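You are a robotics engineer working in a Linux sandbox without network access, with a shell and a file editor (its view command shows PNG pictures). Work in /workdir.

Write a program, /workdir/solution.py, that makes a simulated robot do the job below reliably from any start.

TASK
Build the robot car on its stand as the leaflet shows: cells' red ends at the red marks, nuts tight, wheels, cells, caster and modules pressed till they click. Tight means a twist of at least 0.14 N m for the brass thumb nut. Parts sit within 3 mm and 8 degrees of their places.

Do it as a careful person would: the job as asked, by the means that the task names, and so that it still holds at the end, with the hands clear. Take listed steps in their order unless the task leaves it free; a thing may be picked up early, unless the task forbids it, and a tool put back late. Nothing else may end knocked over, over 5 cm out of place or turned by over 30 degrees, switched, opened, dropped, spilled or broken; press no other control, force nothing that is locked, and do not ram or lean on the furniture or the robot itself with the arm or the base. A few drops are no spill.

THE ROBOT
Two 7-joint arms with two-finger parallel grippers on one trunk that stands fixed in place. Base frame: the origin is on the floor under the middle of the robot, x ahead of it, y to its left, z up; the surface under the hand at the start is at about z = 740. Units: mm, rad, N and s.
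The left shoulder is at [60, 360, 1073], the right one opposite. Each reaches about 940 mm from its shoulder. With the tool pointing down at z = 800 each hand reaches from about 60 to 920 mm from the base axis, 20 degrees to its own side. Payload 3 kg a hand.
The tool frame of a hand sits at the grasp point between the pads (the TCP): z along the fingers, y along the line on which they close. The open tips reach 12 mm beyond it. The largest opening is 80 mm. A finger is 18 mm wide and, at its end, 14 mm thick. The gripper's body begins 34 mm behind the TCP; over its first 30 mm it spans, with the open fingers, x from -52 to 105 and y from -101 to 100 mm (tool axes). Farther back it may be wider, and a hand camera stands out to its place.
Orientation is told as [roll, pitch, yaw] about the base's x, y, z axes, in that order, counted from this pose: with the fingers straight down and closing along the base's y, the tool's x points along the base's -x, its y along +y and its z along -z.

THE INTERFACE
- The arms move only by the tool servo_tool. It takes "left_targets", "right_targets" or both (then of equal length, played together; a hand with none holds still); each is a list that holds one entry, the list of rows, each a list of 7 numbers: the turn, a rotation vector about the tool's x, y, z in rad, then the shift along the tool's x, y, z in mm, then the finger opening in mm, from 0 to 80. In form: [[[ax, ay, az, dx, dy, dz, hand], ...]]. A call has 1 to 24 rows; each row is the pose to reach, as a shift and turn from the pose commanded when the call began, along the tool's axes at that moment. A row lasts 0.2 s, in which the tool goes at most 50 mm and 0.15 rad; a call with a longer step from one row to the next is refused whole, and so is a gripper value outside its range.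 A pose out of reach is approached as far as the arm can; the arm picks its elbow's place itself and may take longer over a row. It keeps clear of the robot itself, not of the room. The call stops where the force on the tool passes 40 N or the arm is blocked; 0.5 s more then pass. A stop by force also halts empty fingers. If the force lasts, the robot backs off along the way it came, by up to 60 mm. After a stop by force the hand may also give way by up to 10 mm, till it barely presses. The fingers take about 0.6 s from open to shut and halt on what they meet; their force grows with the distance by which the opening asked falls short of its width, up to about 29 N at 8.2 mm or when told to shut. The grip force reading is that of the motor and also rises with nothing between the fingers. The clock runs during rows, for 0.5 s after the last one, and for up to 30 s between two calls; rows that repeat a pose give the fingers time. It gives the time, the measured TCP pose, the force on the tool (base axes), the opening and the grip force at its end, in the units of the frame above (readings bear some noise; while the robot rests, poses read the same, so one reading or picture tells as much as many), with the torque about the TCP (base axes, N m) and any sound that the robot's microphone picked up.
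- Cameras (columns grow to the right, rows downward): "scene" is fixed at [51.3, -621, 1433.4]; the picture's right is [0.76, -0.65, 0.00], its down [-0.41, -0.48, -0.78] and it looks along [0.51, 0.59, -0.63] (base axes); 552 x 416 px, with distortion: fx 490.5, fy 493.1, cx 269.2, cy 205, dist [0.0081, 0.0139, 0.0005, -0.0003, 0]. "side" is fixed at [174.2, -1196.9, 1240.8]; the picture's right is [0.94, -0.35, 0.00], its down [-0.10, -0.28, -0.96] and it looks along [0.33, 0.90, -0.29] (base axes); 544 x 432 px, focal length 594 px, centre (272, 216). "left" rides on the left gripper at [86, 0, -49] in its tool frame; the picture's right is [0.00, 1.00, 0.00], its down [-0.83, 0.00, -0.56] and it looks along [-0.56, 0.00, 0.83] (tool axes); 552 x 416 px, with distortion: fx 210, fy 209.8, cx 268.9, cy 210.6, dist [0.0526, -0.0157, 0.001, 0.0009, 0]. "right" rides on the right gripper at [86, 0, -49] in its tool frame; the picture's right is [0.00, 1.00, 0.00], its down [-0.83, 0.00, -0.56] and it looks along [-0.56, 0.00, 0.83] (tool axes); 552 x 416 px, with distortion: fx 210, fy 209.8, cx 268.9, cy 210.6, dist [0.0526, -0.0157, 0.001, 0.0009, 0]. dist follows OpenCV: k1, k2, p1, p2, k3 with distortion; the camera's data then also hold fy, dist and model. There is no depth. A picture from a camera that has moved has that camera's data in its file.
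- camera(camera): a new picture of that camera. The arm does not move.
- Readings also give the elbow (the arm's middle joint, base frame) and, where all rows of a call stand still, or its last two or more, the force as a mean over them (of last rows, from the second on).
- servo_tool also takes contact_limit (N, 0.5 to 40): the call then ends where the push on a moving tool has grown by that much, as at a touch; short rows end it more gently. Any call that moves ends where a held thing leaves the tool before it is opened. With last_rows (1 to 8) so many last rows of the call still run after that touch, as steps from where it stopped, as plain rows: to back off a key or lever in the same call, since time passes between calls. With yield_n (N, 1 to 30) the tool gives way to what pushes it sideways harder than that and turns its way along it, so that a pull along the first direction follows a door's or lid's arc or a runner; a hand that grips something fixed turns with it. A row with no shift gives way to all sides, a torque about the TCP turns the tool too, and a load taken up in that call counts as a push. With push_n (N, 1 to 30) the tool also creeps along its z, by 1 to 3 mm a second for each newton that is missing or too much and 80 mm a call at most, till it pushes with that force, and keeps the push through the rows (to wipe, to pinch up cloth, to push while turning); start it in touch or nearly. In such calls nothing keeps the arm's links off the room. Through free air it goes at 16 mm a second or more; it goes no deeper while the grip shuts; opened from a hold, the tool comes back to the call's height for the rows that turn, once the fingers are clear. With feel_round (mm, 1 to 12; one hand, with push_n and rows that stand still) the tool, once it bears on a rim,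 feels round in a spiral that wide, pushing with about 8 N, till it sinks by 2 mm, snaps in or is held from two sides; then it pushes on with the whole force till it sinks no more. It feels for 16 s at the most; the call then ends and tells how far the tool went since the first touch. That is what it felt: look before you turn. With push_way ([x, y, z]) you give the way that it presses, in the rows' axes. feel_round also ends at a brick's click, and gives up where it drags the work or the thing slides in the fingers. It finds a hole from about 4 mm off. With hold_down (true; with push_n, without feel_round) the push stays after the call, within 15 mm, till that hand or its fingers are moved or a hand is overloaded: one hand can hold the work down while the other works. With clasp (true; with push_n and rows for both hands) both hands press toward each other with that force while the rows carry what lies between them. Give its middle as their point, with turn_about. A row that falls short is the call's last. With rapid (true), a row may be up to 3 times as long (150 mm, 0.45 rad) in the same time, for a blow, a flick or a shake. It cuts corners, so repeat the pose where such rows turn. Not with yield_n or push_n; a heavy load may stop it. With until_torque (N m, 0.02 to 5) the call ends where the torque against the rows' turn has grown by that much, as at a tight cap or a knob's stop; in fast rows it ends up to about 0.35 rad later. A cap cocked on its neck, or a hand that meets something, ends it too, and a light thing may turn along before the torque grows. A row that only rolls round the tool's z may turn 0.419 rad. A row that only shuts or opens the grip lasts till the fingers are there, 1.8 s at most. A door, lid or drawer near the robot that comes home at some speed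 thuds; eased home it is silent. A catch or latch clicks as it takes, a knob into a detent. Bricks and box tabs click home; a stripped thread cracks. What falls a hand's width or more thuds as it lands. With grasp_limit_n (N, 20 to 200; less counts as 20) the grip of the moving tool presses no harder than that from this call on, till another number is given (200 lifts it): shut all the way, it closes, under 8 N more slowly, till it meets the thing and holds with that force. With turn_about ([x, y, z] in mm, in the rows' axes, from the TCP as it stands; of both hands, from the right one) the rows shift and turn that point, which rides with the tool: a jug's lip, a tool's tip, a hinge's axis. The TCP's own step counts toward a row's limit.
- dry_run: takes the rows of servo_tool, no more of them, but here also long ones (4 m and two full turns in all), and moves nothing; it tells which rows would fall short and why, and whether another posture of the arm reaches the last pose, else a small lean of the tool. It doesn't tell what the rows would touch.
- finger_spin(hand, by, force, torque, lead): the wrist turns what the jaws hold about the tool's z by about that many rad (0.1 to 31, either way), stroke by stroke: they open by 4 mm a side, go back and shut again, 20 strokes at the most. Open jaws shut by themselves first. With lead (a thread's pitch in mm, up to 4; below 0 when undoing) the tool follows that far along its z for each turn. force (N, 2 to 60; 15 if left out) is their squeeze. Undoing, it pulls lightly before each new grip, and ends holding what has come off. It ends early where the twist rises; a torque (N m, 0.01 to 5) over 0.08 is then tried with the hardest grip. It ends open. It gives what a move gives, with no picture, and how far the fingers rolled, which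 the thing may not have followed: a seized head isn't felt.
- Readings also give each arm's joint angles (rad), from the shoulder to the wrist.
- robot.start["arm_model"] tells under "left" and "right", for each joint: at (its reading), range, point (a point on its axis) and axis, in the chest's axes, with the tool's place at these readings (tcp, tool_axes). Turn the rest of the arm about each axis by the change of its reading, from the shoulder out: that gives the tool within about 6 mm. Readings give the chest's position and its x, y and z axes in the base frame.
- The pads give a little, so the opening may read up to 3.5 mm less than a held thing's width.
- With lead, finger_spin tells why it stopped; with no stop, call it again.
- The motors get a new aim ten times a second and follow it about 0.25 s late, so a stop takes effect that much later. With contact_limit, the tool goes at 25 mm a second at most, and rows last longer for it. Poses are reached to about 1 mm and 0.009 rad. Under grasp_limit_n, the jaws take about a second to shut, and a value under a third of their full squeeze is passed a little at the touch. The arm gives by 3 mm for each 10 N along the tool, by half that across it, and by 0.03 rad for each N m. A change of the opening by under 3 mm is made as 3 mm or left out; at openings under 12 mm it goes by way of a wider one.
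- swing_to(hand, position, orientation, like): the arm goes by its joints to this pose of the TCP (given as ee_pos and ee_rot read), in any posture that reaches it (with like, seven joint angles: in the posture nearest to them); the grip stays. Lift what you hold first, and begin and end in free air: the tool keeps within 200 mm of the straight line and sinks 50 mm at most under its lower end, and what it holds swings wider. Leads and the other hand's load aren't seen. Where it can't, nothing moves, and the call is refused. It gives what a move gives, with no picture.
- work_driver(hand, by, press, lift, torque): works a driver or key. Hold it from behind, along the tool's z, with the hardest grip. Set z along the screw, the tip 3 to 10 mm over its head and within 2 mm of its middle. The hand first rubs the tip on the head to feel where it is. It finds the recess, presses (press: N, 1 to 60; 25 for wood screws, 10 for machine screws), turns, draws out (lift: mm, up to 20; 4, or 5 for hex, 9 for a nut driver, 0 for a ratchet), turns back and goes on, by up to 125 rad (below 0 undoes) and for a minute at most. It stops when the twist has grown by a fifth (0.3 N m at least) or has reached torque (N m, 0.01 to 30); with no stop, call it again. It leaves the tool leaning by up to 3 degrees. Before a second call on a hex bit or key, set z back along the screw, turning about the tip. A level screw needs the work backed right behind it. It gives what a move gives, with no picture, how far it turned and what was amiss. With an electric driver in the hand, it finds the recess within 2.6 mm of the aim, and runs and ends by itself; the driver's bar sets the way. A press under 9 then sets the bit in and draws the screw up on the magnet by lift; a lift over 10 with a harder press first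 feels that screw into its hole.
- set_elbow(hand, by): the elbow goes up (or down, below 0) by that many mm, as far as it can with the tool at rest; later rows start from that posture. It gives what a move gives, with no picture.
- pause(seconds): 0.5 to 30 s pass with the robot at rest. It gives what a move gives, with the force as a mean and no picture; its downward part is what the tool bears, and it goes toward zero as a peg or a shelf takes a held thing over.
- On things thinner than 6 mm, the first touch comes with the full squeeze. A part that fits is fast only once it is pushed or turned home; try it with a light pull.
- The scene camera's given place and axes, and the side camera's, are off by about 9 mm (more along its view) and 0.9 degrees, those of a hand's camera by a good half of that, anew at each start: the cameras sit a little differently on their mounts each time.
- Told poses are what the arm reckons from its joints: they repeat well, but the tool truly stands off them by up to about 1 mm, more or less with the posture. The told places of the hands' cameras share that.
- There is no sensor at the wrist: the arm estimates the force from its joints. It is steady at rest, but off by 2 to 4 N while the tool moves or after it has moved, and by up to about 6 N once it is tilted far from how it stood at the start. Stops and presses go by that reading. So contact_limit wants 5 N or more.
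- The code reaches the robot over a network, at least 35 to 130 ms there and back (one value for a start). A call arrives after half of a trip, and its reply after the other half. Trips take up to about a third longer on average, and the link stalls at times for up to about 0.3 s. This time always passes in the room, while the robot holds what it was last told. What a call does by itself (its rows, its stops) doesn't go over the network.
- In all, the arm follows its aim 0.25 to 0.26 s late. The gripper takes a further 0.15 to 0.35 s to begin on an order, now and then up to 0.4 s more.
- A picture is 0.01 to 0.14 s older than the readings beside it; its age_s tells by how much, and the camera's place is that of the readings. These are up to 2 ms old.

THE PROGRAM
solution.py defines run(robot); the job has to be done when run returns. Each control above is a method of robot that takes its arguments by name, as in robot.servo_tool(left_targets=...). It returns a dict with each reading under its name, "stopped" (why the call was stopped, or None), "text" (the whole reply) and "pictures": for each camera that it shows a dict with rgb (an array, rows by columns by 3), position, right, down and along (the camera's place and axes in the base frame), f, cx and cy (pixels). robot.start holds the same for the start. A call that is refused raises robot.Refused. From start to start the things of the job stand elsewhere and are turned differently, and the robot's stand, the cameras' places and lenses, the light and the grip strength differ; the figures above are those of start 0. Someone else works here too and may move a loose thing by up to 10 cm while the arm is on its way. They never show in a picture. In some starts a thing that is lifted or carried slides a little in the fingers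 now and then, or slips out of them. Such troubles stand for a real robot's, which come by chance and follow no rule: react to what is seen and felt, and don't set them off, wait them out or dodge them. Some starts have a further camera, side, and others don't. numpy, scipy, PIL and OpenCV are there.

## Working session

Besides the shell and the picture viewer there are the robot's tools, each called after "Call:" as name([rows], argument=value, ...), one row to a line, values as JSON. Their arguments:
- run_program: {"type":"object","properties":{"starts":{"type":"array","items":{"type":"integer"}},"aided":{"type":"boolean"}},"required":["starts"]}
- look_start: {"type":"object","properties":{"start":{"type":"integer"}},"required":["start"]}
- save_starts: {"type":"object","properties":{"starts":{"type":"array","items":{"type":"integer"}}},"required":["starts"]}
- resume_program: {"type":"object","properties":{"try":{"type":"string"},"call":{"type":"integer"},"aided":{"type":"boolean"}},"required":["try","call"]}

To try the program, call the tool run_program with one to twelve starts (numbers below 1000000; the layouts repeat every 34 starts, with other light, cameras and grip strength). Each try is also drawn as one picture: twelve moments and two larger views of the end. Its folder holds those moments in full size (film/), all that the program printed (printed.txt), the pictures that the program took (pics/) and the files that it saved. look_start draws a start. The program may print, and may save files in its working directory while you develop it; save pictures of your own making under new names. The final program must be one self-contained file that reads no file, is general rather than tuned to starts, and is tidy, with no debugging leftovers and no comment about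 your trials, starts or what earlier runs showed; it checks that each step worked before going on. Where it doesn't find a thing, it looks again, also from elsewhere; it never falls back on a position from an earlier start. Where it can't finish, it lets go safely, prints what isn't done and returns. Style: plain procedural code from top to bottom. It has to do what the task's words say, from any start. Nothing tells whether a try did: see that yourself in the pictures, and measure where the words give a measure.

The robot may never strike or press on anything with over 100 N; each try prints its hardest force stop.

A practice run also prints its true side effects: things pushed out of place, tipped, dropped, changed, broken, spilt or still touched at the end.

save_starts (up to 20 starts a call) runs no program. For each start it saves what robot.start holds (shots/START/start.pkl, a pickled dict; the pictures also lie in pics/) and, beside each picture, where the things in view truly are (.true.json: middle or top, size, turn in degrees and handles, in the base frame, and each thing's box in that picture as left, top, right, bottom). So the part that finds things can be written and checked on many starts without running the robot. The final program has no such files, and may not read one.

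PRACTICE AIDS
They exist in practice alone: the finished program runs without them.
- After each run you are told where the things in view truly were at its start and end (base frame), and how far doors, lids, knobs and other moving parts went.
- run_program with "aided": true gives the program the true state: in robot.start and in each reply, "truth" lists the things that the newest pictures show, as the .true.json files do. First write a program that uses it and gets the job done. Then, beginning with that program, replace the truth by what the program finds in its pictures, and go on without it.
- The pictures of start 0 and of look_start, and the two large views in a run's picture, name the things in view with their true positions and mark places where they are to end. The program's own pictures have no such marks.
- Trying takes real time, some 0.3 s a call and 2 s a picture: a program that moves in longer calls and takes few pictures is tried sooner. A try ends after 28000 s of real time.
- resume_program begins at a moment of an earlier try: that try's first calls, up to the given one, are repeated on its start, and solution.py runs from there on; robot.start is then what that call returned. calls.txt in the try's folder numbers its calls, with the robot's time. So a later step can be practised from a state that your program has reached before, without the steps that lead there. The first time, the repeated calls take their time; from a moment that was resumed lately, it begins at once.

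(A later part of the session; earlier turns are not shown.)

```bash
cd /workdir; cat src/d_find.py src/e_arm.py
```

```text
# ---------------------------------------------------------------- the hand cameras

DESIGN_MOUNT = frame((86, 0, -49), np.array([[0, -0.8268, -0.5625], [1, 0, 0], [0, -0.5625, 0.8268]]))


def view_of(picture, tool, mount, opening):
    """A picture with its camera's pose and the fingers that stand in it."""
    lens = lens_of(picture)
    rgb = picture["rgb"].astype(np.float32)
    free = np.ones(rgb.shape[:2], bool)
    free[int(project(lens, carry(inverse(mount), (18, 0, -37)))[0, 1]):] = False
    return {"lens": lens, "rgb": rgb, "camera": tool @ mount, "open": free, "hand": [(finger_models(round(opening, 1)), inverse(mount))]}


def pad_spots(dark):
    """The middles of the two largest dark patches, left one first."""
    dark = cv2.morphologyEx(dark.astype(np.uint8), cv2.MORPH_OPEN, np.ones((7, 7), np.uint8))
    _, _, stats, middles = cv2.connectedComponentsWithStats(dark)
    return np.array(sorted(middles[1 + np.argsort(-stats[1:, 4])[:2]].tolist()))


def mount_from(pictures, opening):
    """Where the camera truly sits on the hand, from the open fingers in several pictures."""
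    lens, fingers = lens_of(pictures[0]), finger_models(opening)
    window = np.array([90, 235, 450, 375])
    grey = crop(np.max([picture["rgb"].mean(2) for picture in pictures], 0), window)
    seen = pad_spots(grey < (2 * np.percentile(grey, 1.5) + np.median(grey)) / 3)
    pose = inverse(DESIGN_MOUNT)
    for _ in range(3 if len(seen) == 2 else 0):
        drawing = draw(lens, [(fingers, pose)], window, 1)
        drawn = pad_spots(drawing["colours"][drawing["label"][0], 0] < 0.5)
        scale = length(drawn[1] - drawn[0]) / length(seen[1] - seen[0])
        spots = [(spots.mean(0) + window[:2] - lens["matrix"][:2, 2]) / lens["matrix"][0, 0] for spots in (seen, drawn)]
        pose = frame(pose[2, 3] * np.r_[spots[0] * scale - spots[1], scale - 1]) @ pose
    views = [dict(view_of(picture, pose, inverse(pose), opening), hand=[]) for picture in pictures]
    pose, agreement = fit(fingers, pose, views, (6, 6, 6, 0.5, 0.5, 0.5), (2.5, 2, 1.6, 1.3, 1, 1))
    return inverse(pose), agreement


# ---------------------------------------------------------------- finding things in a picture

def ramp(values, start, end):
    return np.clip((values - start) / (end - start), 0, 1)


def likeness(view, colour):
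    """How much each pixel looks like a colour, from 0 to 1."""
    if "hsv" not in view:
        rgb = view["rgb"] + 1
        small = cv2.resize(rgb, None, fx=0.125, fy=0.125, interpolation=cv2.INTER_AREA)
        steep = cv2.resize(np.tensordot(view["camera"][2, :3], view["lens"]["rays"][:, 0], 1), small.shape[1::-1])
        warmth = small[..., 0] / small[..., 2]
        table = np.median(small[(steep <= np.percentile(steep, 60)) & (warmth >= min(1, np.percentile(warmth, 30)))], 0)
        tint = small / table / (small / table).mean(2, keepdims=True)
        plain = (np.abs(tint - 1).max(2, keepdims=True) < 0.045).astype(np.float32)
        local = (blur(small * plain, 5) + 0.01 * table) / (blur(plain, 5)[..., None] + 0.01)
        view["hsv"] = cv2.cvtColor(rgb / cv2.resize(local, rgb.shape[1::-1]), cv2.COLOR_RGB2HSV).transpose(2, 0, 1)
    if colour not in view:
        hue, saturation, value = view["hsv"]
        own = cv2.cvtColor(np.float32([[colour]]), cv2.COLOR_RGB2HSV)[0, 0, 0]
        apart = np.abs((hue - own + 180) % 360 - 180)
        if colour == BLACK:
            view[colour] = ramp(value, 0.7, 0.45) * ramp(saturation, 0.55, 0.35)
        elif colour in (WHITE, SILVER):
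            view[colour] = ramp(apart, 60, 30) * ramp(saturation, 0.03, 0.08) * ramp(saturation, 0.35, 0.22) * ramp(value, 0.45, 0.7)
        else:
            width = 6 if 10 < own < 60 else 11
            view[colour] = ramp(apart, 2 * width, width * 0.7) * ramp(saturation, 0.18, 0.42) * ramp(value, 0.15, 0.3)
    return view[colour]


def grain_of(image, floor):
    """The direction of the edges in an image, as doubled angles that fade where an edge is faint."""
    across, down = slopes_of(blur(image, 1.0))
    xx, yy, xy = ((a * b) @ np.ones(image.shape[2], np.float32) for a, b in ((across, across), (down, down), (across, down)))
    return np.dstack([xx - yy, 2 * xy]) / (xx + yy + floor ** 2)[..., None]


def grain_in(view):
    if "grain" not in view:
        view["grain"] = blur(grain_of(np.log(view["rgb"] + 25), 0.03), 0.7)
    return view["grain"]


def on_plane(view, pixel, height):
    """Where the ray through a pixel meets a level plane."""
    flat = cv2.undistortPoints(np.float32([[pixel]]), view["lens"]["matrix"], view["lens"]["dist"])[0, 0]
    ray = view["camera"][:3, :3] @ np.r_[flat, 1]
    return view["camera"][:3, 3] + ray * (height - view["camera"][2, 3]) / min(ray[2], -0.01)


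def clear_of(view, things):
    """The pixels that neither the hand nor these things (model, pose) cover."""
    free = view["open"].copy()
    for model, pose in view["hand"] + [(model, inverse(view["camera"]) @ pose) for model, pose in things]:
        key = (id(model), pose.tobytes())
        if key not in view:
            window = window_of(view["lens"], carry(pose, corners_of(model)), 10)
            taken = draw(view["lens"], [(model, pose)], window, 1)["label"][0] > 0
            view[key] = window, taken.size and cv2.dilate(taken.astype(np.uint8), np.ones((5, 5), np.uint8)) == 0
        crop(free, view[key][0])[:] &= view[key][1] != 0
    return free


def match(view, free, kind, pose, reach):
    """Slides a model's outline and colours over the free pixels. Gives the best score and the pose there."""
    lens, model = view["lens"], MODELS[kind]
    in_camera = inverse(view["camera"]) @ pose
    window = window_of(lens, carry(in_camera, corners_of(model)), 4)
    if min(window[2:] - window[:2]) < 10:
        return 0.0, pose
    drawing = draw(lens, [(model, in_camera)], window, 1)
    label = drawing["label"][0]
    body = (label > 0).astype(np.float32)
    shades = drawing["colours"] * np.random.default_rng(0).uniform(0.85, 1.15, (len(drawing["colours"]), 1))
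    grain = grain_of(np.dstack([np.log(shades[label]), body]).astype(np.float32), 0.15)
    ring = cv2.dilate(body, np.ones((9, 9), np.uint8)) - cv2.dilate(body, np.ones((3, 3), np.uint8))
    wide = np.clip(window + [-reach, -reach, reach, reach], 0, np.tile(lens["size"], 2))
    mask = crop(free, wide).astype(np.float32)
    scores = cv2.matchTemplate(crop(grain_in(view), wide) * mask[..., None], grain, cv2.TM_CCORR) / (np.linalg.norm(grain, axis=2).sum() + 10)
    for colour in {part["colour"] for part in model}:
        area = (drawing["colours"] == np.float32(colour)).all(1)[label].astype(np.float32)
        weights = area * (0.35 / (body.sum() + 10) + 0.06 / (area.sum() + 20))
        if colour == KINDS[kind][0]:
            weights -= 0.35 * ring / (ring.sum() + 10)
        scores += cv2.matchTemplate(crop(likeness(view, colour), wide) * mask, weights, cv2.TM_CCORR)
    _, score, _, spot = cv2.minMaxLoc(scores)
    middle = carry(pose, middle_of(model))
    pixel = project(lens, carry(in_camera, middle_of(model)))[0] + spot + wide[:2] - window[:2]
    return score, frame(on_plane(view, pixel, middle[2]) - middle) @ pose


def resting(kind, rest, place, yaw, floor):
    """The pose of a part that rests on a floor with its middle over a place."""
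    pose = spin(Z, yaw) @ rest
    middle = carry(pose, middle_of(MODELS[kind]))
    return shift(place[0] - middle[0], place[1] - middle[1], floor - carry(pose, SKINS[kind])[:, 2].min()) @ pose


def radius_of(kind):
    return np.linalg.norm(SKINS[kind] - middle_of(MODELS[kind]), axis=1).max()


def spots_of(views, frees, feature, kind, allowed):
    """Places on the table where the views agree on a patch of some feature, of a kind's size. The clearest come first."""
    size = np.sqrt(np.prod(np.sort(np.ptp(SKINS[kind], axis=0))[1:]))
    maps, places = [], []
    for view, free in zip(views, frees):
        height = view["camera"][2, 3] - TABLE
        sigma = 0.125 * size * view["lens"]["matrix"][0, 0] / height
        small = cv2.resize((feature(view) * free).astype(np.float32), None, fx=0.5, fy=0.5, interpolation=cv2.INTER_AREA)
        maps.append(blur(small, sigma) - blur(small, 2 * sigma))
        peaks = np.argwhere((maps[-1] == cv2.dilate(maps[-1], np.ones((2 * int(sigma) + 3,) * 2, np.uint8))) & (maps[-1] > 0.03))
        spots = [on_plane(view, 2.0 * peak[::-1] + 0.5, TABLE + 0.1 * size + 8) for peak in peaks]
        places += [spot for spot in spots if length(spot - view["camera"][:3, 3]) < 2.4 * height and allowed(spot)]
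    support, weights = np.zeros(len(places)), np.full(len(places), 1e-9)
    for view, free, strength in zip(views, frees, maps if places else ()):
        points = carry(inverse(view["camera"]), places)
        pixels = project(view["lens"], points).astype(int)
        columns, rows = np.clip(pixels, 0, view["lens"]["size"] - 2).T
        weight = (pixels == np.c_[columns, rows]).all(1) * free[rows, columns] / (points ** 2).sum(1) ** 1.5
        support, weights = support + weight * strength[rows // 2, columns // 2], weights + weight
    return [places[k] for k in np.argsort(-support / weights)]


def places_of(views, frees, kind, allowed):
    """Where a part may lie: first where its own colour shows, then where there are any sharp edges."""
    places, apart = [], 0.5 * radius_of(kind) + 4
    for feature in (lambda view: likeness(view, KINDS[kind][0]), lambda view: np.linalg.norm(grain_in(view), axis=2)):
        most = len(places) + 7
        for place in spots_of(views, frees, feature, kind, allowed):
            if len(places) < most and all(length(place - other) > apart for other in places):
                places.append(place)
                yield place


def guesses_at(view, free, kind, place, floor, expected):
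    """The ways in which a part may lie near a place, the likeliest first: (score, oddness, pose)."""
    radius = radius_of(kind)
    reach = int((0.35 * radius + 7) * view["lens"]["matrix"][0, 0] / length(view["camera"][:3, 3] - place)) + 4
    guesses = []
    for rest, period, oddness in KINDS[kind][1]:
        oddness *= expected is None or tilt_between(kind, rest, expected) > 20
        for yaw in np.linspace(0, period, int(np.ceil(period / min(20, 400 / radius))), endpoint=False):
            score, pose = match(view, free, kind, resting(kind, rest, place, yaw, floor), reach)
            guesses.append((score - oddness, oddness, pose))
    return sorted(guesses, key=lambda guess: -guess[0])


def showing(view, free, kind, pose):
    """How well a view would show a part: the share of it on free pixels, and its size there in pixels a mm."""
    points = carry(inverse(view["camera"]) @ pose, SKINS[kind][::7])
    pixels = project(view["lens"], points).round().astype(int)
    inside = ((pixels >= 3) & (pixels < view["lens"]["size"] - 3)).all(1) & (points[:, 2] > 10)
    return free[pixels[inside, 1], pixels[inside, 0]].sum() / len(points), view["lens"]["matrix"][0, 0] / length(points.mean(0))


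def judge(kind, pose, views, frees):
    """Fits a guess to the first view and tries it on the others. Gives how well it agrees with them, and its pose."""
    lean = 8 if kind in ASKEW else 2
    pose, agreement = fit(MODELS[kind], pose, views[:1], (20, 20, 0.5, lean, lean, 30), (2.5, 2, 1.5, 1.2, 1))
    fits = [(pose, agreement)] + [fit(MODELS[kind], pose, [view], (3, 3, 3, 2, 2, 2), (2, 1.5, 1)) for view in views[1:]]
    return np.mean([agreement + match(view, free, kind, seen, 1)[0] for (seen, agreement), view, free in zip(fits, views, frees)]) / 2, pose


def search(kind, views, frees, allowed, floor_at, expected=None):
    """Looks for a thing of a kind at allowed places. Gives how well the best find agrees with the views, and its pose."""
    best = (0.0, None, [])
    for place in places_of(views, frees, kind, allowed):
        rough = resting(kind, KINDS[kind][1][0][0], place, 0, floor_at(kind, place))
        shown = [showing(view, free, kind, rough) for view, free in zip(views, frees)]
        order = sorted(range(len(views)), key=lambda k: -shown[k][0] ** 2 * shown[k][1])
        chosen = [k for k in order[:3] if k == order[0] or shown[k][0] > 0.6 and shown[k][1] > 0.6 * shown[order[0]][1]]
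        guesses = guesses_at(views[chosen[0]], frees[chosen[0]], kind, place, floor_at(kind, place), expected)
        tried = []
        for score, oddness, pose in guesses:
            if score > max(0.35, 0.8 * guesses[0][0], 0.6 * best[0]) and len(tried) < 4 and all(angle_between(kind, pose, other) > 35 for other in tried):
                tried.append(pose)
                quality, pose = judge(kind, pose, [views[k] for k in chosen], [frees[k] for k in chosen])
                best = max(best, (quality - oddness, pose, chosen), key=lambda find: find[0])
        if best[0] > 0.8:
            break
    quality, pose, chosen = best
    if len(chosen) > 1:
        slack = (8, 8, 3, 6, 6, 10) if kind in ASKEW else (8, 8, 1, 2, 2, 10)
        pose = fit(MODELS[kind], pose, [views[k] for k in chosen], slack, (2.5, 2, 1.5, 1.2, 1))[0]
    return quality, pose


def line_strength(views, frees, pose, start, end):
    """How clearly the views show an edge along a line."""
    total = 0.0
    for view, free in zip(views, frees):
        pixels = project(view["lens"], carry(inverse(view["camera"]) @ pose, np.linspace(start, end, 80)))
        way = np.gradient(pixels[:, 0] + 1j * pixels[:, 1])
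        columns, rows = np.clip(pixels.round().astype(int), 0, view["lens"]["size"] - 1).T
        grain = grain_in(view)[rows, columns] @ [1, 1j]
        total -= np.mean((grain * np.exp(-2j * np.angle(way))).real * free[rows, columns] * (np.abs(pixels[:, 0] - columns) < 1))
    return total


def find_leaflet(views, frees, car):
    """The leaflet leans behind the car: finds the line of its foot, then its two sides."""
    feet = [shift(car[0, 3] + x, car[1, 3], TABLE) @ spin(Z, yaw) for x in range(110, 210, 2) for yaw in range(-6, 7)]
    strengths = np.array([line_strength(views, frees, foot, (0, -200, 0), (0, 200, 0)) for foot in feet])
    first = np.argmax(strengths > 0.7 * strengths.max())
    foot = feet[first + strengths[first:first + 30].argmax()]
    edges = [((0, -212, 0), (0, 212, 0), 4), ((0, 212, 0), (60, 212, 104), 1), ((0, -212, 0), (60, -212, 104), 1)]
    return max((foot @ shift(y=y) for y in range(-150, 151, 2)),
               key=lambda pose: sum(weight * line_strength(views, frees, pose, start, end) for start, end, weight in edges))


# ---------------------------------------------------------------- the arms and the room they need

HAND = [box((-32, 32), (-103, 103), (-110, -34), WHITE, 6), box((-52, -27), (-45, 45), (-90, -45), WHITE),
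        hull([(x, y, z) for x, z in ((93, -47), (106, -65), (85, -105), (30, -105), (30, -60)) for y in (-46, 46)], WHITE)]
HAND_SKIN = np.r_[skin(HAND[:2], 25), HAND[2]["corners"], skin(HAND[2:], 25)]
TIP_CORNERS = np.array([(s * x, y, z) for x, z in ((5.9, 12.3), (8.9, 9.3), (10.2, -23)) for s in (1, -1) for y in (-1, 1)])
DOWN = np.diag([-1.0, 1.0, -1.0])
LINK_RADII = np.array([78, 65, 62, 65, 55, 55, 56, 48, 50, 50])


def arm_from(start, side):
    model = start["arm_model"][side]
    chest = frame(start["chest position"], np.array(start["chest axes"]).T)
    axes = np.array(model["axis"]) @ chest[:3, :3].T
    arm = {"side": side, "sign": 1 if side == "left" else -1, "at": np.array(model["at"]), "range": np.array(model["range"]).T,
           "axes": axes / np.linalg.norm(axes, axis=1, keepdims=True), "points": carry(chest, model["point"]),
           "tool at": chest @ frame(model["tcp"], np.array(model["tool_axes"]).T), "mount": DESIGN_MOUNT, "order": 80.0, "load": None}
    parked = frame((330, 330 * arm["sign"], 1080), DOWN)
    arm["parked"] = solve_joints(arm, parked[None], arm["at"][None])[0][0]
    arm["parked balls"] = np.r_[link_balls(arm, arm["parked"][None])[0], carry(parked, [(0, -50, -50), (0, 50, -50), (50, 0, -60)])]
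    return arm


def other_arm(world, arm):
    return world["arms"]["left" if arm["side"] == "right" else "right"]


def chain(arm, joints):
    """The tool's poses and the joints' axes and points, for rows of joint angles."""
    poses = np.tile(np.eye(4), (len(joints), 1, 1))
    turn, axes, points = poses[:, :3, :3], [], []
    for axis, point, change in zip(arm["axes"], arm["points"], (joints - arm["at"]).T[..., None, None]):
        axes.append(turn @ axis)
        points.append(turn @ point + poses[:, :3, 3])
        across = cross_matrix(axis)
        turn[:] = turn @ (np.eye(3) + np.sin(change) * across + (1 - np.cos(change)) * (across @ across))
        poses[:, :3, 3] = points[-1] - turn @ point
    return poses @ arm["tool at"], np.stack(axes, 1), np.stack(points, 1)


def solve_joints(arm, tools, joints):
    """Joint angles for tool poses, from these first guesses, and which of them were reached."""
    low, high = arm["range"][0] + 0.12, arm["range"][1] - 0.12
    low[3] = 0.62
    joints, going = np.clip(joints, low, high), np.arange(len(joints))
    for _ in range(30):
        poses, axes, points = chain(arm, joints[going])
        turns = Rotation.from_matrix(tools[going, :3, :3] @ poses[:, :3, :3].transpose(0, 2, 1)).as_rotvec()
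        errors = np.c_[(tools[going, :3, 3] - poses[:, :3, 3]) / 300, turns]
        slopes = np.concatenate([np.cross(axes, poses[:, None, :3, 3] - points) / 300, axes], 2)
        off = np.abs(errors).max(1) > 0.002
        going, errors, slopes = going[off], errors[off, :, None], slopes[off]
        if not len(going):
            break
        for _ in range(2):
            steps = (slopes @ np.linalg.solve(slopes.transpose(0, 2, 1) @ slopes + 0.001 * np.eye(6), errors))[..., 0]
            slopes[(joints[going] <= low) & (steps < 0) | (joints[going] >= high) & (steps > 0)] = 0
        joints[going] = np.clip(joints[going] + steps / np.maximum(1, np.abs(steps).max(1, keepdims=True) / 0.5), low, high)
    return joints, ~np.isin(np.arange(len(joints)), going)


def link_balls(arm, joints):
    """The middles of balls that wrap the arm from its elbow to its wrist."""
    tools, axes, points = chain(arm, joints)
    wrist, back, aside = points[:, 5], axes[:, 4] * arm["sign"], axes[:, 5]
    forearm = [wrist + along * back + out * aside for along, out in ((350, 0), (270, 0), (180, 45), (90, 75), (0, 55), (0, 0))]
    return np.stack([points[:, 3]] + forearm + [tools[:, :3, 3] - along * tools[:, :3, 2] for along in (245, 190, 130)], 1)


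def room_gaps(world, points):
    """How far points are from the leaflet and from the walls, the sill and the next bench, which lie fixed round the stand."""
    if "leaflet" not in world:
        return np.full(points.shape[:-1], 100.0)
    x, y, z = np.moveaxis(points - world["car"]["pose"][:3, 3], -1, 0)
    leaflet = depth_in(placed(world["leaflet"], MODELS["leaflet"][0]), points)
    return np.min([leaflet, 598 - y, 345 - x, np.maximum(300 - x, 20 - z), np.maximum(y + 620, 60 - x)], 0)


def cloud_of(things):
    return np.concatenate([np.full((1, 3), -999.0)] + [carry(thing["pose"], SKINS[thing["kind"]]) for thing in things])


def arm_gaps(world, arm, joints, cloud):
    """How far the arm's links stay from the room, the things and the other arm, which is parked."""
    balls, others = link_balls(arm, joints), other_arm(world, arm)["parked balls"]
    gaps = [room_gaps(world, balls), balls[..., 2] - TABLE - 5, np.linalg.norm(balls[:, :, None] - others, axis=3).min(2) - 85]
    low = balls[..., 2] < cloud[:, 2].max() + 100
    gaps.append(np.full(low.shape, 200.0))
    gaps[-1][low] = cKDTree(cloud[::5]).query(balls[low], distance_upper_bound=120)[0]
    return (np.min(gaps, 0) - LINK_RADII).min(1)


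def tip_corners(opening):
    return TIP_CORNERS * (1, opening / 2 + 14, 1)


def table_gaps(tools, opening):
    """How far the hand stays above the table; its body needs more room than its fingertips."""
    heights = [(tools[:, 2, :3] @ points.T).min(1) for points in (tip_corners(opening), HAND_SKIN)]
    return np.minimum(heights[0], heights[1] - 2) + tools[:, 2, 3] - TABLE


def hand_gap(world, tool, opening, cloud, load=None):
    """How far the hand, and what it carries (kind, pose in the hand), stays from the room and from a cloud of points."""
    points = carry(inverse(tool), cloud)
    outline = carry(tool, np.r_[HAND_SKIN, tip_corners(opening)])
    gap = min(room_gaps(world, outline).min() - 5, 25)
    groups = [(finger_models(round(opening, 1)), 0), (HAND, 3)]
    if load:
        corners = carry(load[1], SKINS[load[0]])
        groups.append(([box(*zip(corners.min(0), corners.max(0)), WHITE)], 0))
        gap = min(gap, carry(tool, corners)[:, 2].min() - TABLE, room_gaps(world, carry(tool, corners[::20])).min())
    for bodies, margin in groups:
        corners = corners_of(bodies)
        near = points[((points > corners.min(0) - gap - margin) & (points < corners.max(0) + gap + margin)).all(1)]
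        gap = min([gap] + [depth_in(body, near).min() - margin for body in bodies if len(near)])
    return gap


def postures(world, arm, tools, cloud, rise=60):
    """For each tool pose: what the best posture costs (inf if none will do), and its joint angles when the tool has risen."""
    costs, risen = np.full(len(tools), np.inf), np.zeros((len(tools), 7))
    wrists = tools[:, :3, 3] - 210 * tools[:, :3, 2] - arm["points"][0]
    near = np.flatnonzero(np.linalg.norm(wrists, axis=1) < 808)
    if not len(near):
        return costs, risen
    seeds = np.array([(-0.35 * elbow, 0.4, elbow, 1.8, 0, 1.0, roll) for elbow in (0, 0.9, -0.9) for roll in (-2.6, -0.8, 1.0)])
    joints = seeds + np.multiply.outer(-arm["sign"] * np.arctan2(wrists[near, 1], wrists[near, 0]), np.eye(7)[0])[:, None]
    goals = np.repeat(tools[near], len(seeds), 0)
    joints, reached = solve_joints(arm, goals, joints.reshape(-1, 7))
    lifted, cost = joints.copy(), np.full(len(joints), np.inf)
    if reached.any():
        lifted[reached], good = solve_joints(arm, shift(z=rise) @ goals[reached], joints[reached])
        gaps = np.minimum(*(arm_gaps(world, arm, rows[reached], cloud) for rows in (joints, lifted)))
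        spare = np.minimum(joints - arm["range"][0], arm["range"][1] - joints)[reached]
        strain = 3 * ramp(spare, 0.5, 0.12).sum(1) + 4 * ramp(joints[reached, 3], 1.05, 0.62) + np.abs(joints[reached]) @ (0, 0, 1, 0, 0.4, 0, 0)
        cost[reached] = np.where(good & (gaps > 5), strain + 5 * ramp(gaps, 35, 5), np.inf)
    best = cost.reshape(len(near), -1).argmin(1) + len(seeds) * np.arange(len(near))
    costs[near], risen[near] = cost[best], lifted[best]
    return costs, risen


def swing_clear(world, arm, start, end, cloud):
    """Whether the arm can go by its joints from one posture to another."""
    joints = np.linspace(start, end, 4 + int(np.abs(end - start).max() / 0.07))
    tools = chain(arm, joints)[0]
    load = arm["load"] and (arm["load"]["kind"], arm["load"]["in hand"])
    gaps = np.min([arm_gaps(world, arm, joints, cloud) + 5, table_gaps(tools, arm["opening"]),
                   [hand_gap(world, tool, arm["opening"], cloud[::3], load) for tool in tools]], 0)
    along = np.linspace(0, 1, len(gaps))
    return (gaps >= np.minimum(18, np.minimum(gaps[0] - 2 + 40 * along, gaps[-1] - 2 + 40 * (1 - along)))).all()


def route(world, arm, end, cloud):
    """Postures by which the arm can swing to a posture, or None."""
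    start = arm["joints"]
    ways = [[end]]
    for height, inward in ((880, 0), (940, 0.1), (1000, 0.3), (1080, 0.5)):
        tools = chain(arm, np.array([start, end]))[0]
        tools[:, :2, 3] += inward * ((400, 200 * arm["sign"]) - tools[:, :2, 3])
        tools[:, 2, 3] = np.maximum(tools[:, 2, 3], height)
        raised, reached = solve_joints(arm, tools, np.array([start, end]))
        if reached.all():
            ways += [[raised[0], end], [raised[1], end], [*raised, end]]
    ready = np.array([0.3, -0.1, 0, 2.2, 0, 1.0, -0.4])
    ways += [way[:1] + [ready] + way[1:] for way in ways if len(way) == 3]
    for way in ways:
        if all(swing_clear(world, arm, a, b, cloud) for a, b in zip([start] + way, way)):
            return way
    return None
```

```bash
cd /workdir; cat src/f_plan.py src/g_move.py
```

```text
# ---------------------------------------------------------------- choosing grips

# The grip in which a part is fitted: the point between the pads, the line they close on, the part's width there,
# how low the fingertips may go on the part, and the leans of the tool that will do.
UPRIGHT = [(0, 7, -7, 14, -14, 21, -21)]
GRIPS = {
    "caster": ((0, 0, 11), X, 17.9, 4.2, [(0, 12, -12, 22, -22), (40, 36, 44), (-57, -53, -61)]),
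    "cell": ((0, 0, 0), Y, 17.8, -3, UPRIGHT),
    "motor": ((4, 0, 0), Y, 19, 4.5, UPRIGHT),
    "wheel": ((0, 0, 11), X, 57.7, 1.8, [(33, 30, 27), (90, 80, 70), (-90, -80, -70)]),
    "deck": ((-30, 0, 0), Y, 58, -3.5, UPRIGHT),
    "nut": ((0, 0, 10), X, 21.3, 6.5, [(0, 12, -12, 18, -18, 24, -24)]),
    "servo": ((0, 0, 25), Y, 31, 13.5, UPRIGHT),
    "controller": ((-6, 0, 10), Y, 52.6, 7.2, UPRIGHT),
    "radio": ((0, 0, 20), X, 18, 10, UPRIGHT),
    "buzzer": ((0, 0, 14), X, 13.6, 8.5, UPRIGHT),
    "lamp": ((0, 0, 15), Y, 11.9, 8.5, UPRIGHT),
    "driver": ((2.2, 0, 20), Y, 21.7, 12, UPRIGHT),
    "sonar": ((2, 0, 20), Y, 44.9, 14, UPRIGHT),
}
# Where else it can be held, to fetch it or turn it over: point, closing line, width.
HOLDS = {
    "caster": [((0, 0, 13), X, 17.9), ((0, 0, 1.5), X, 27.8)],
    "cell": [((0, 0, 0), Y, 17.8)],
    "motor": [((4, 0, 0), Y, 19), ((4, 0, 0), Z, 22.4), ((0, 0, 0), X, 63.8)],
    "wheel": [((0, 0, 10), X, 57.7)],
    "deck": [((-30, 0, 4), Y, 58)],
    "nut": [((0, 0, 9), X, 21.3)],
    "servo": [((0, 0, 17), Y, 31), ((0, 0, 14), X, 12)],
    "controller": [((-6, 0, 10), Y, 52.6)],
    "radio": [((0, 0, 18), X, 18), ((0, 0, 17), Y, 6.3)],
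    "buzzer": [((0, 0, 14), X, 13.6), ((0, 0, 14), Y, 13.6)],
    "lamp": [((-2.7, 0, 14.5), X, 17.3), ((0, 0, 14.5), Y, 11.9)],
    "driver": [((2.2, 0, 20), Y, 21.7), ((0, 0, 10), Y, 51.6)],
    "sonar": [((2, 0, 20), Y, 44.9)],
}
RISE = 60


def hand_pose(point, closing, up, lean):
    """A tool pose with its pads on a point. It comes from above and leans about the closing line, camera down for a lean over 0."""
    down = closing * (up @ closing) - up
    down = down / length(down)
    return frame(point, np.c_[np.cross(closing, down), closing, down]) @ spin(Y, -lean) @ shift(z=-3.4)


def opening_for(kind, width):
    """How far the fingers stand open as they come down round a part."""
    return min(80, width + (16 if kind == "caster" else 9))


def lowest_tip(tool, up, opening):
    return (carry(tool, tip_corners(opening)) @ up).min()


def twins(kind, pose, rolls=(0,)):
    """The poses in which a round part looks the same and offers a level grip, or one rolled by so many degrees."""
    if kind not in ROUND:
        return [pose]
    axis, closing, up = ROUND[kind], GRIPS[kind][1], pose[2, :3]
    if abs(up @ axis) > 0.9:
        return [pose @ spin(axis, turn) for turn in range(0, 360, 15)]
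    level = np.degrees(np.arctan2(-up @ closing, up @ np.cross(axis, closing)))
    return [pose @ spin(axis, level + half + roll) for roll in rolls for half in ((0, 180) if kind != "cell" else (0,))]


def upturned(kind, pose):
    """Of a cell's twins, the one with its z up."""
    pose = twins(kind, pose)[0] if kind == "cell" else pose
    return pose @ spin(X, 180) if kind == "cell" and pose[2, 2] < 0 else pose


def floor_at(world, kind, place):
    """The height of what a part at this place would rest on."""
    if kind == "deck" and "board" not in world:
        return TABLE + 18
    on_board = "board" in world and depth_in(placed(world["board"]["pose"], MODELS["board"][0]), np.r_[place[:2], TABLE + 3]) < 0
    return TABLE + (0 if not on_board else 18 if kind == "deck" else 6)


def best_pose(world, arm, tools, opening, cloud, extra=0.0, back=None, rise=RISE):
    """Of tool poses, the one that costs least to reach with room to spare: (cost, its index, the posture above it)."""
    best = (np.inf, None, None)
    tools, costs = np.array(tools), np.full(len(tools), np.inf)
    joints, above = np.zeros((len(tools), 7)), table_gaps(tools, opening) >= 1.2
    if above.any():
        costs[above], joints[above] = postures(world, arm, tools[above], cloud, rise)
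    costs += extra
    for k in np.argsort(costs):
        if costs[k] >= best[0]:
            break
        gap = hand_gap(world, tools[k], opening, cloud)
        for way in ([25 * Z] if back is None else [back, back + 25 * Z]) if gap >= 1 else ():
            gap = min(gap, hand_gap(world, frame(way) @ tools[k], opening, cloud))
        cost = costs[k] + 6 * ramp(gap, 4.5, 1) + ramp(gap, 15, 4.5) if gap >= 1 else np.inf
        best = min(best, (cost, k, joints[k]), key=lambda option: option[0])
    return best


def fitting_grips(step, seat):
    """The tool poses, in the part's axes, by which it can be put into its seat; each with its cost."""
    point, closing, width, level, leans = GRIPS[step["kind"]]
    up = (-step["way"] @ seat[:3, :3]).round()
    for group in leans:
        for lean, sign in itertools.product(group, (1,) if step["kind"] in ROUND and step["kind"] != "cell" else (1, -1)):
            grip = hand_pose(point, sign * closing, up, lean)
            yield frame(up * (level - lowest_tip(grip, up, width))) @ grip, 0.25 * abs(lean - group[0])


def seat_options(world, step, arm, grip, cloud):
    """The best way for a hand to stand at the seat: (cost, the seat's twin in its host's axes, posture)."""
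    kind, seat = step["kind"], seat_of(step)
    rolls = step.get("rolls", (0,))
    seats = [seat @ spin(X, roll) for roll in rolls] if kind == "cell" else twins(kind, seat, rolls)
    tools = [frame(-step["way"] * step["short"]) @ twin @ grip for twin in seats]
    extra = 6 * np.abs([tool[2, 1] for tool in tools])
    back = -step["way"] * (step["depth"] + 10) if step["way"][2] == 0 else None
    cost, k, joints = best_pose(world, arm, tools, GRIPS[kind][2] + 4, cloud, extra, back)
    return cost, None if k is None else inverse(step["host"]["pose"]) @ seats[k], joints


def seat_of(step):
    return step["host"]["pose"] @ step["seat"]


def plan_fitting(world, thing, step):
    """The best way to take a part from where it lies straight to its seat, or None."""
    kind, best = thing["kind"], {"cost": np.inf}
    cloud, without = cloud_of(world["things"]), cloud_of([other for other in world["things"] if other is not thing])
    poses = twins(kind, upturned(kind, thing["pose"])) if kind != "cell" else [upturned(kind, thing["pose"])]
    for grip, cost in sorted(fitting_grips(step, seat_of(step)), key=lambda option: option[1]):
        for arm in world["arms"].values():
            if cost >= best["cost"] - 1:
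                break
            tools = [pose @ grip for pose in poses]
            take, k, above = best_pose(world, arm, tools, opening_for(kind, GRIPS[kind][2]), cloud, 30 * np.abs([tool[2, 1] for tool in tools]))
            if cost + take < best["cost"]:
                put, seat, over_seat = seat_options(world, step, arm, grip, without)
                if cost + take + put < best["cost"]:
                    best = {"cost": cost + take + put, "arm": arm, "pose": poses[k], "grip": grip, "width": GRIPS[kind][2],
                            "above": above, "seat": seat, "over": over_seat}
    return best if "arm" in best else None


def free_spots(world, thing, count):
    """Clear places between the robot and the car, where both hands can work."""
    car = world["car"]["pose"][:2, 3]
    grid = np.array([(x, y) for x in np.arange(max(430, car[0] - 300), car[0] - 160, 20) for y in np.arange(-260, 261, 20)])
    room = cKDTree(cloud_of([other for other in world["things"] if other is not thing])[::4, :2]).query(grid)[0]
    costs = 12 * ramp(room, 130, 40) + np.abs(grid - (470, np.clip(thing["pose"][1, 3], -100, 100))).sum(1) / 60
    spots = []
    for spot in grid[np.argsort(costs)]:
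        if len(spots) < count and all(length(spot - other) > 90 for other in spots):
            spots.append(spot)
    return spots


def holding_grips(world, thing):
    """The ways to take hold of a part as it lies: (twin, tool pose in its axes, width, lean)."""
    kind = thing["kind"]
    floor = floor_at(world, kind, thing["pose"][:3, 3])
    for pose in twins(kind, thing["pose"])[::2 if abs(thing["pose"][2, 2]) > 0.9 else 1]:
        for point, closing, width in HOLDS[kind]:
            line = pose[:3, :3] @ closing
            signs = () if abs(line[2]) > 0.35 else (1,) if kind in ROUND and kind != "cell" else (1, -1)
            for sign, lean in itertools.product(signs, (0, 10, -10, 20, -20, 27, -30, 30, 32, -40, -46, -49, -51)):
                tool = hand_pose(carry(pose, point), sign * line, Z, lean)
                tool[2, 3] += max(0, floor + 1.5 - lowest_tip(tool, Z, opening_for(kind, width)))
                yield pose, inverse(pose) @ tool, width, lean


def plan_setting(world, thing, rest, spots):
    """The best way to put a part down on one of these spots so that it rests in a given way, or None."""
    kind, options, best = thing["kind"], [], {"cost": np.inf}
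    cloud, without = cloud_of(world["things"]), cloud_of([other for other in world["things"] if other is not thing])
    for pose, grip, width, lean in holding_grips(world, thing):
        for tilt, twin in itertools.product((0, 3, -3, 6, -6, 9, -9, 12, -12), twins(kind, rest)[:2]):
            goal = resting(kind, spin((twin @ grip)[:3, 1], tilt) @ twin, (0, 0), 0, TABLE)
            if table_gaps(np.array([goal @ grip, pose @ grip]), opening_for(kind, width)).min() >= 1.2 - 0.5 * (lean == 0):
                options.append((0.04 * abs(lean) + 0.5 * abs(tilt), pose, grip, width, goal))
                break
    for cost, pose, grip, width, goal in sorted(options, key=lambda option: option[0]):
        for arm in world["arms"].values():
            if cost >= best["cost"] - 2.5:
                break
            take, _, above = best_pose(world, arm, [pose @ grip], opening_for(kind, width), cloud)
            if cost + take < best["cost"] - 1:
                goals = [shift(*spot) @ spin(Z, yaw) @ goal for spot in spots for yaw in range(0, 360, 30)]
                put, k, over = best_pose(world, arm, [shift(z=0.6) @ place @ grip for place in goals], opening_for(kind, width), without,
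                                         np.repeat(np.arange(len(spots)), 12))
                if cost + take + put < best["cost"]:
                    best = {"cost": cost + take + put, "arm": arm, "pose": pose, "grip": grip, "width": width,
                            "above": above, "goal": goals[k], "rest": rest, "over": over}
    return best if "arm" in best else None


def plan_move(world, thing, step):
    """Straight to the seat if that can be done with ease, else to a free spot and as near upright as it can be turned."""
    kind = thing["kind"]
    fitting = plan_fitting(world, thing, step)
    if fitting and (fitting["cost"] < 16 or thing.get("moved")):
        return fitting
    home = step.get("home", LEVEL)
    now = tilt_between(kind, thing["pose"], home)
    rests = [rest for rest, _, _ in KINDS[kind][1] if tilt_between(kind, rest, home) < now + 12]
    spots = free_spots(world, thing, 3)
    for rest in sorted(rests, key=lambda rest: tilt_between(kind, rest, home) + 0.1 * tilt_between(kind, rest, thing["pose"])):
        setting = plan_setting(world, thing, rest, spots)
        if setting and (not fitting or setting["cost"] < fitting["cost"] - 4):
            return setting
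        if fitting:
            break
    return fitting


# ---------------------------------------------------------------- moving and looking

class Setback(Exception):
    """Something did not go as planned, and the step has to be taken up anew."""


def note(world, reply):
    for side, arm in world["arms"].items():
        turn = Rotation.from_euler("xyz", reply[side + "_ee_rot"]).as_matrix() @ DOWN
        arm.update(tool=frame(reply[side + "_ee_pos"], turn), joints=np.array(reply[side + "_joint angles"]),
                   opening=reply[side + "_finger_gap"], force=np.array(reply[side + "_force"]))
    return reply


def play(world, arm, rows, **options):
    rows = [[float(value) for value in row] for row in rows]
    return note(world, world["robot"].servo_tool(**{arm["side"] + "_targets": [rows]}, **options))


def glide(world, arm, goal, pace=35, **options):
    """Moves the tool along a straight line, by so many mm a row."""
    while True:
        move = inverse(arm["tool"]) @ goal
        whole = np.r_[turn_of(move), move[:3, 3]]
        count = int(max(length(whole[3:]) / pace, length(whole[:3]) / 0.12)) + 1
        rows = [[*(whole * min(k, count) / count), arm["order"]] for k in range(1, min(count + 2, 25))]
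        reply = play(world, arm, rows, **options)
        if count < 24 or reply["stopped"]:
            return reply


def set_fingers(world, arm, opening):
    arm["order"] = min(opening, 80.0)
    return play(world, arm, [[0, 0, 0, 0, 0, 0, arm["order"]]] * 3)


def stages(arm, start, end):
    """Splits a swing till the tool keeps near the straight line in each part."""
    places = chain(arm, np.linspace(start, end, 9))[0][:, :3, 3]
    astray = np.linalg.norm(places - np.linspace(places[0], places[-1], 9), axis=1).max()
    if astray < 130 and places[:, 2].min() > min(places[0, 2], places[-1, 2]) - 30:
        return [end]
    return stages(arm, start, (start + end) / 2) + stages(arm, (start + end) / 2, end)


def swing(world, arm, joints):
    """Takes the arm to a posture, clear of everything; the other arm makes room first."""
    other = other_arm(world, arm)
    if joints is not arm["parked"] and np.abs(other["joints"] - other["parked"]).max() > 0.1:
        swing(world, other, other["parked"])
    way = route(world, arm, joints, cloud_of([thing for thing in world["things"] if thing is not arm["load"]]))
    if way is None:
        raise Setback("no clear way for the arm")
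    for start, end in zip([arm["joints"]] + way, way):
        for stage in stages(arm, start, end):
            tool = chain(arm, stage[None])[0][0]
            orientation = Rotation.from_matrix(tool[:3, :3] @ DOWN).as_euler("xyz")
            reply = note(world, world["robot"].swing_to(hand=arm["side"], position=tool[:3, 3].tolist(),
                                                        orientation=orientation.tolist(), like=stage.tolist()))
            if reply["stopped"]:
                raise Setback("the arm was stopped on its way")
    note(world, world["robot"].pause(seconds=0.5))


def picture_from(world, arm):
    return world["robot"].camera(camera=arm["side"])["pictures"][arm["side"]]


def look(world, arm):
    """A view from the hand's camera. What the hand holds counts as part of the hand."""
    view = view_of(picture_from(world, arm), arm["tool"], arm["mount"], arm["opening"])
    if arm["load"]:
        view["hand"].append((MODELS[arm["load"]["kind"]], inverse(arm["mount"]) @ arm["load"]["in hand"]))
    return view


def load_of(arm):
    return arm["load"] and (arm["load"]["kind"], arm["load"]["in hand"])


def look_aside(world, arm, point):
    """Steps aside for a second view of a point, so that its distance can be told. Gives that view, if there is room."""
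    cloud = cloud_of([thing for thing in world["things"] if thing is not arm["load"]])
    tools = np.array([shift(65 * np.cos(angle), 65 * np.sin(angle), 10) @ arm["tool"] for angle in np.arange(12) * np.pi / 6])
    joints, reached = solve_joints(arm, tools, np.tile(arm["joints"], (len(tools), 1)))
    rays = np.array([carry(inverse(tool @ arm["mount"]), point) for tool in [arm["tool"], *tools]])
    ranges = np.linalg.norm(rays, axis=1)
    angles = np.arccos(rays[1:] @ rays[0] / ranges[1:] / ranges[0])
    shown = (rays[1:, 1] < 0.05 * rays[1:, 2]) & (rays[1:, 1] > -0.75 * rays[1:, 2])
    for k in np.argsort(-angles / ranges[1:] * np.where(shown, 1, 0.1)):
        if reached[k] and arm_gaps(world, arm, joints[k:k + 1], cloud)[0] > 10 and np.abs(joints[k] - arm["joints"]).max() < 0.45:
            if all(hand_gap(world, frame(share * (tools[k] - arm["tool"])[:3, 3]) @ arm["tool"], arm["opening"], cloud[::2], load_of(arm)) > 10
                   for share in (0.5, 1)):
                home = arm["tool"]
                glide(world, arm, tools[k])
                view = look(world, arm)
                glide(world, arm, home)
                return [view]
    return []


def look_at(world, point, distance, unlike=()):
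    """Brings a hand's camera to this distance from a point, to another side than in some earlier views."""
    tools = []
    for yaw, pitch in itertools.product(range(0, 360, 30), (10, 25)):
        tool = spin(Z, yaw) @ spin(Y, pitch) @ frame(turn=DOWN)
        tools.append(frame(point - carry(tool @ DESIGN_MOUNT, (0, -0.2 * distance, distance))) @ tool)
    extra = np.array([sum(6 * ramp(length((tool @ DESIGN_MOUNT - view["camera"])[:3, 3]), 0.6 * distance, 0) for view in unlike) for tool in tools])
    cloud, options = cloud_of(world["things"]), []
    for arm in world["arms"].values():
        turns = [length(turn_of(inverse(arm["tool"]) @ tool)) for tool in tools]
        idle = np.abs(arm["joints"] - arm["parked"]).max() < 0.1
        options.append((*best_pose(world, arm, tools, 80, cloud, extra + turns + 2 * idle, rise=0), arm))
    cost, _, joints, arm = min(options, key=lambda option: option[0])
    if cost == np.inf:
        raise Setback("no room to look from")
    swing(world, arm, joints)
    return look(world, arm)
```

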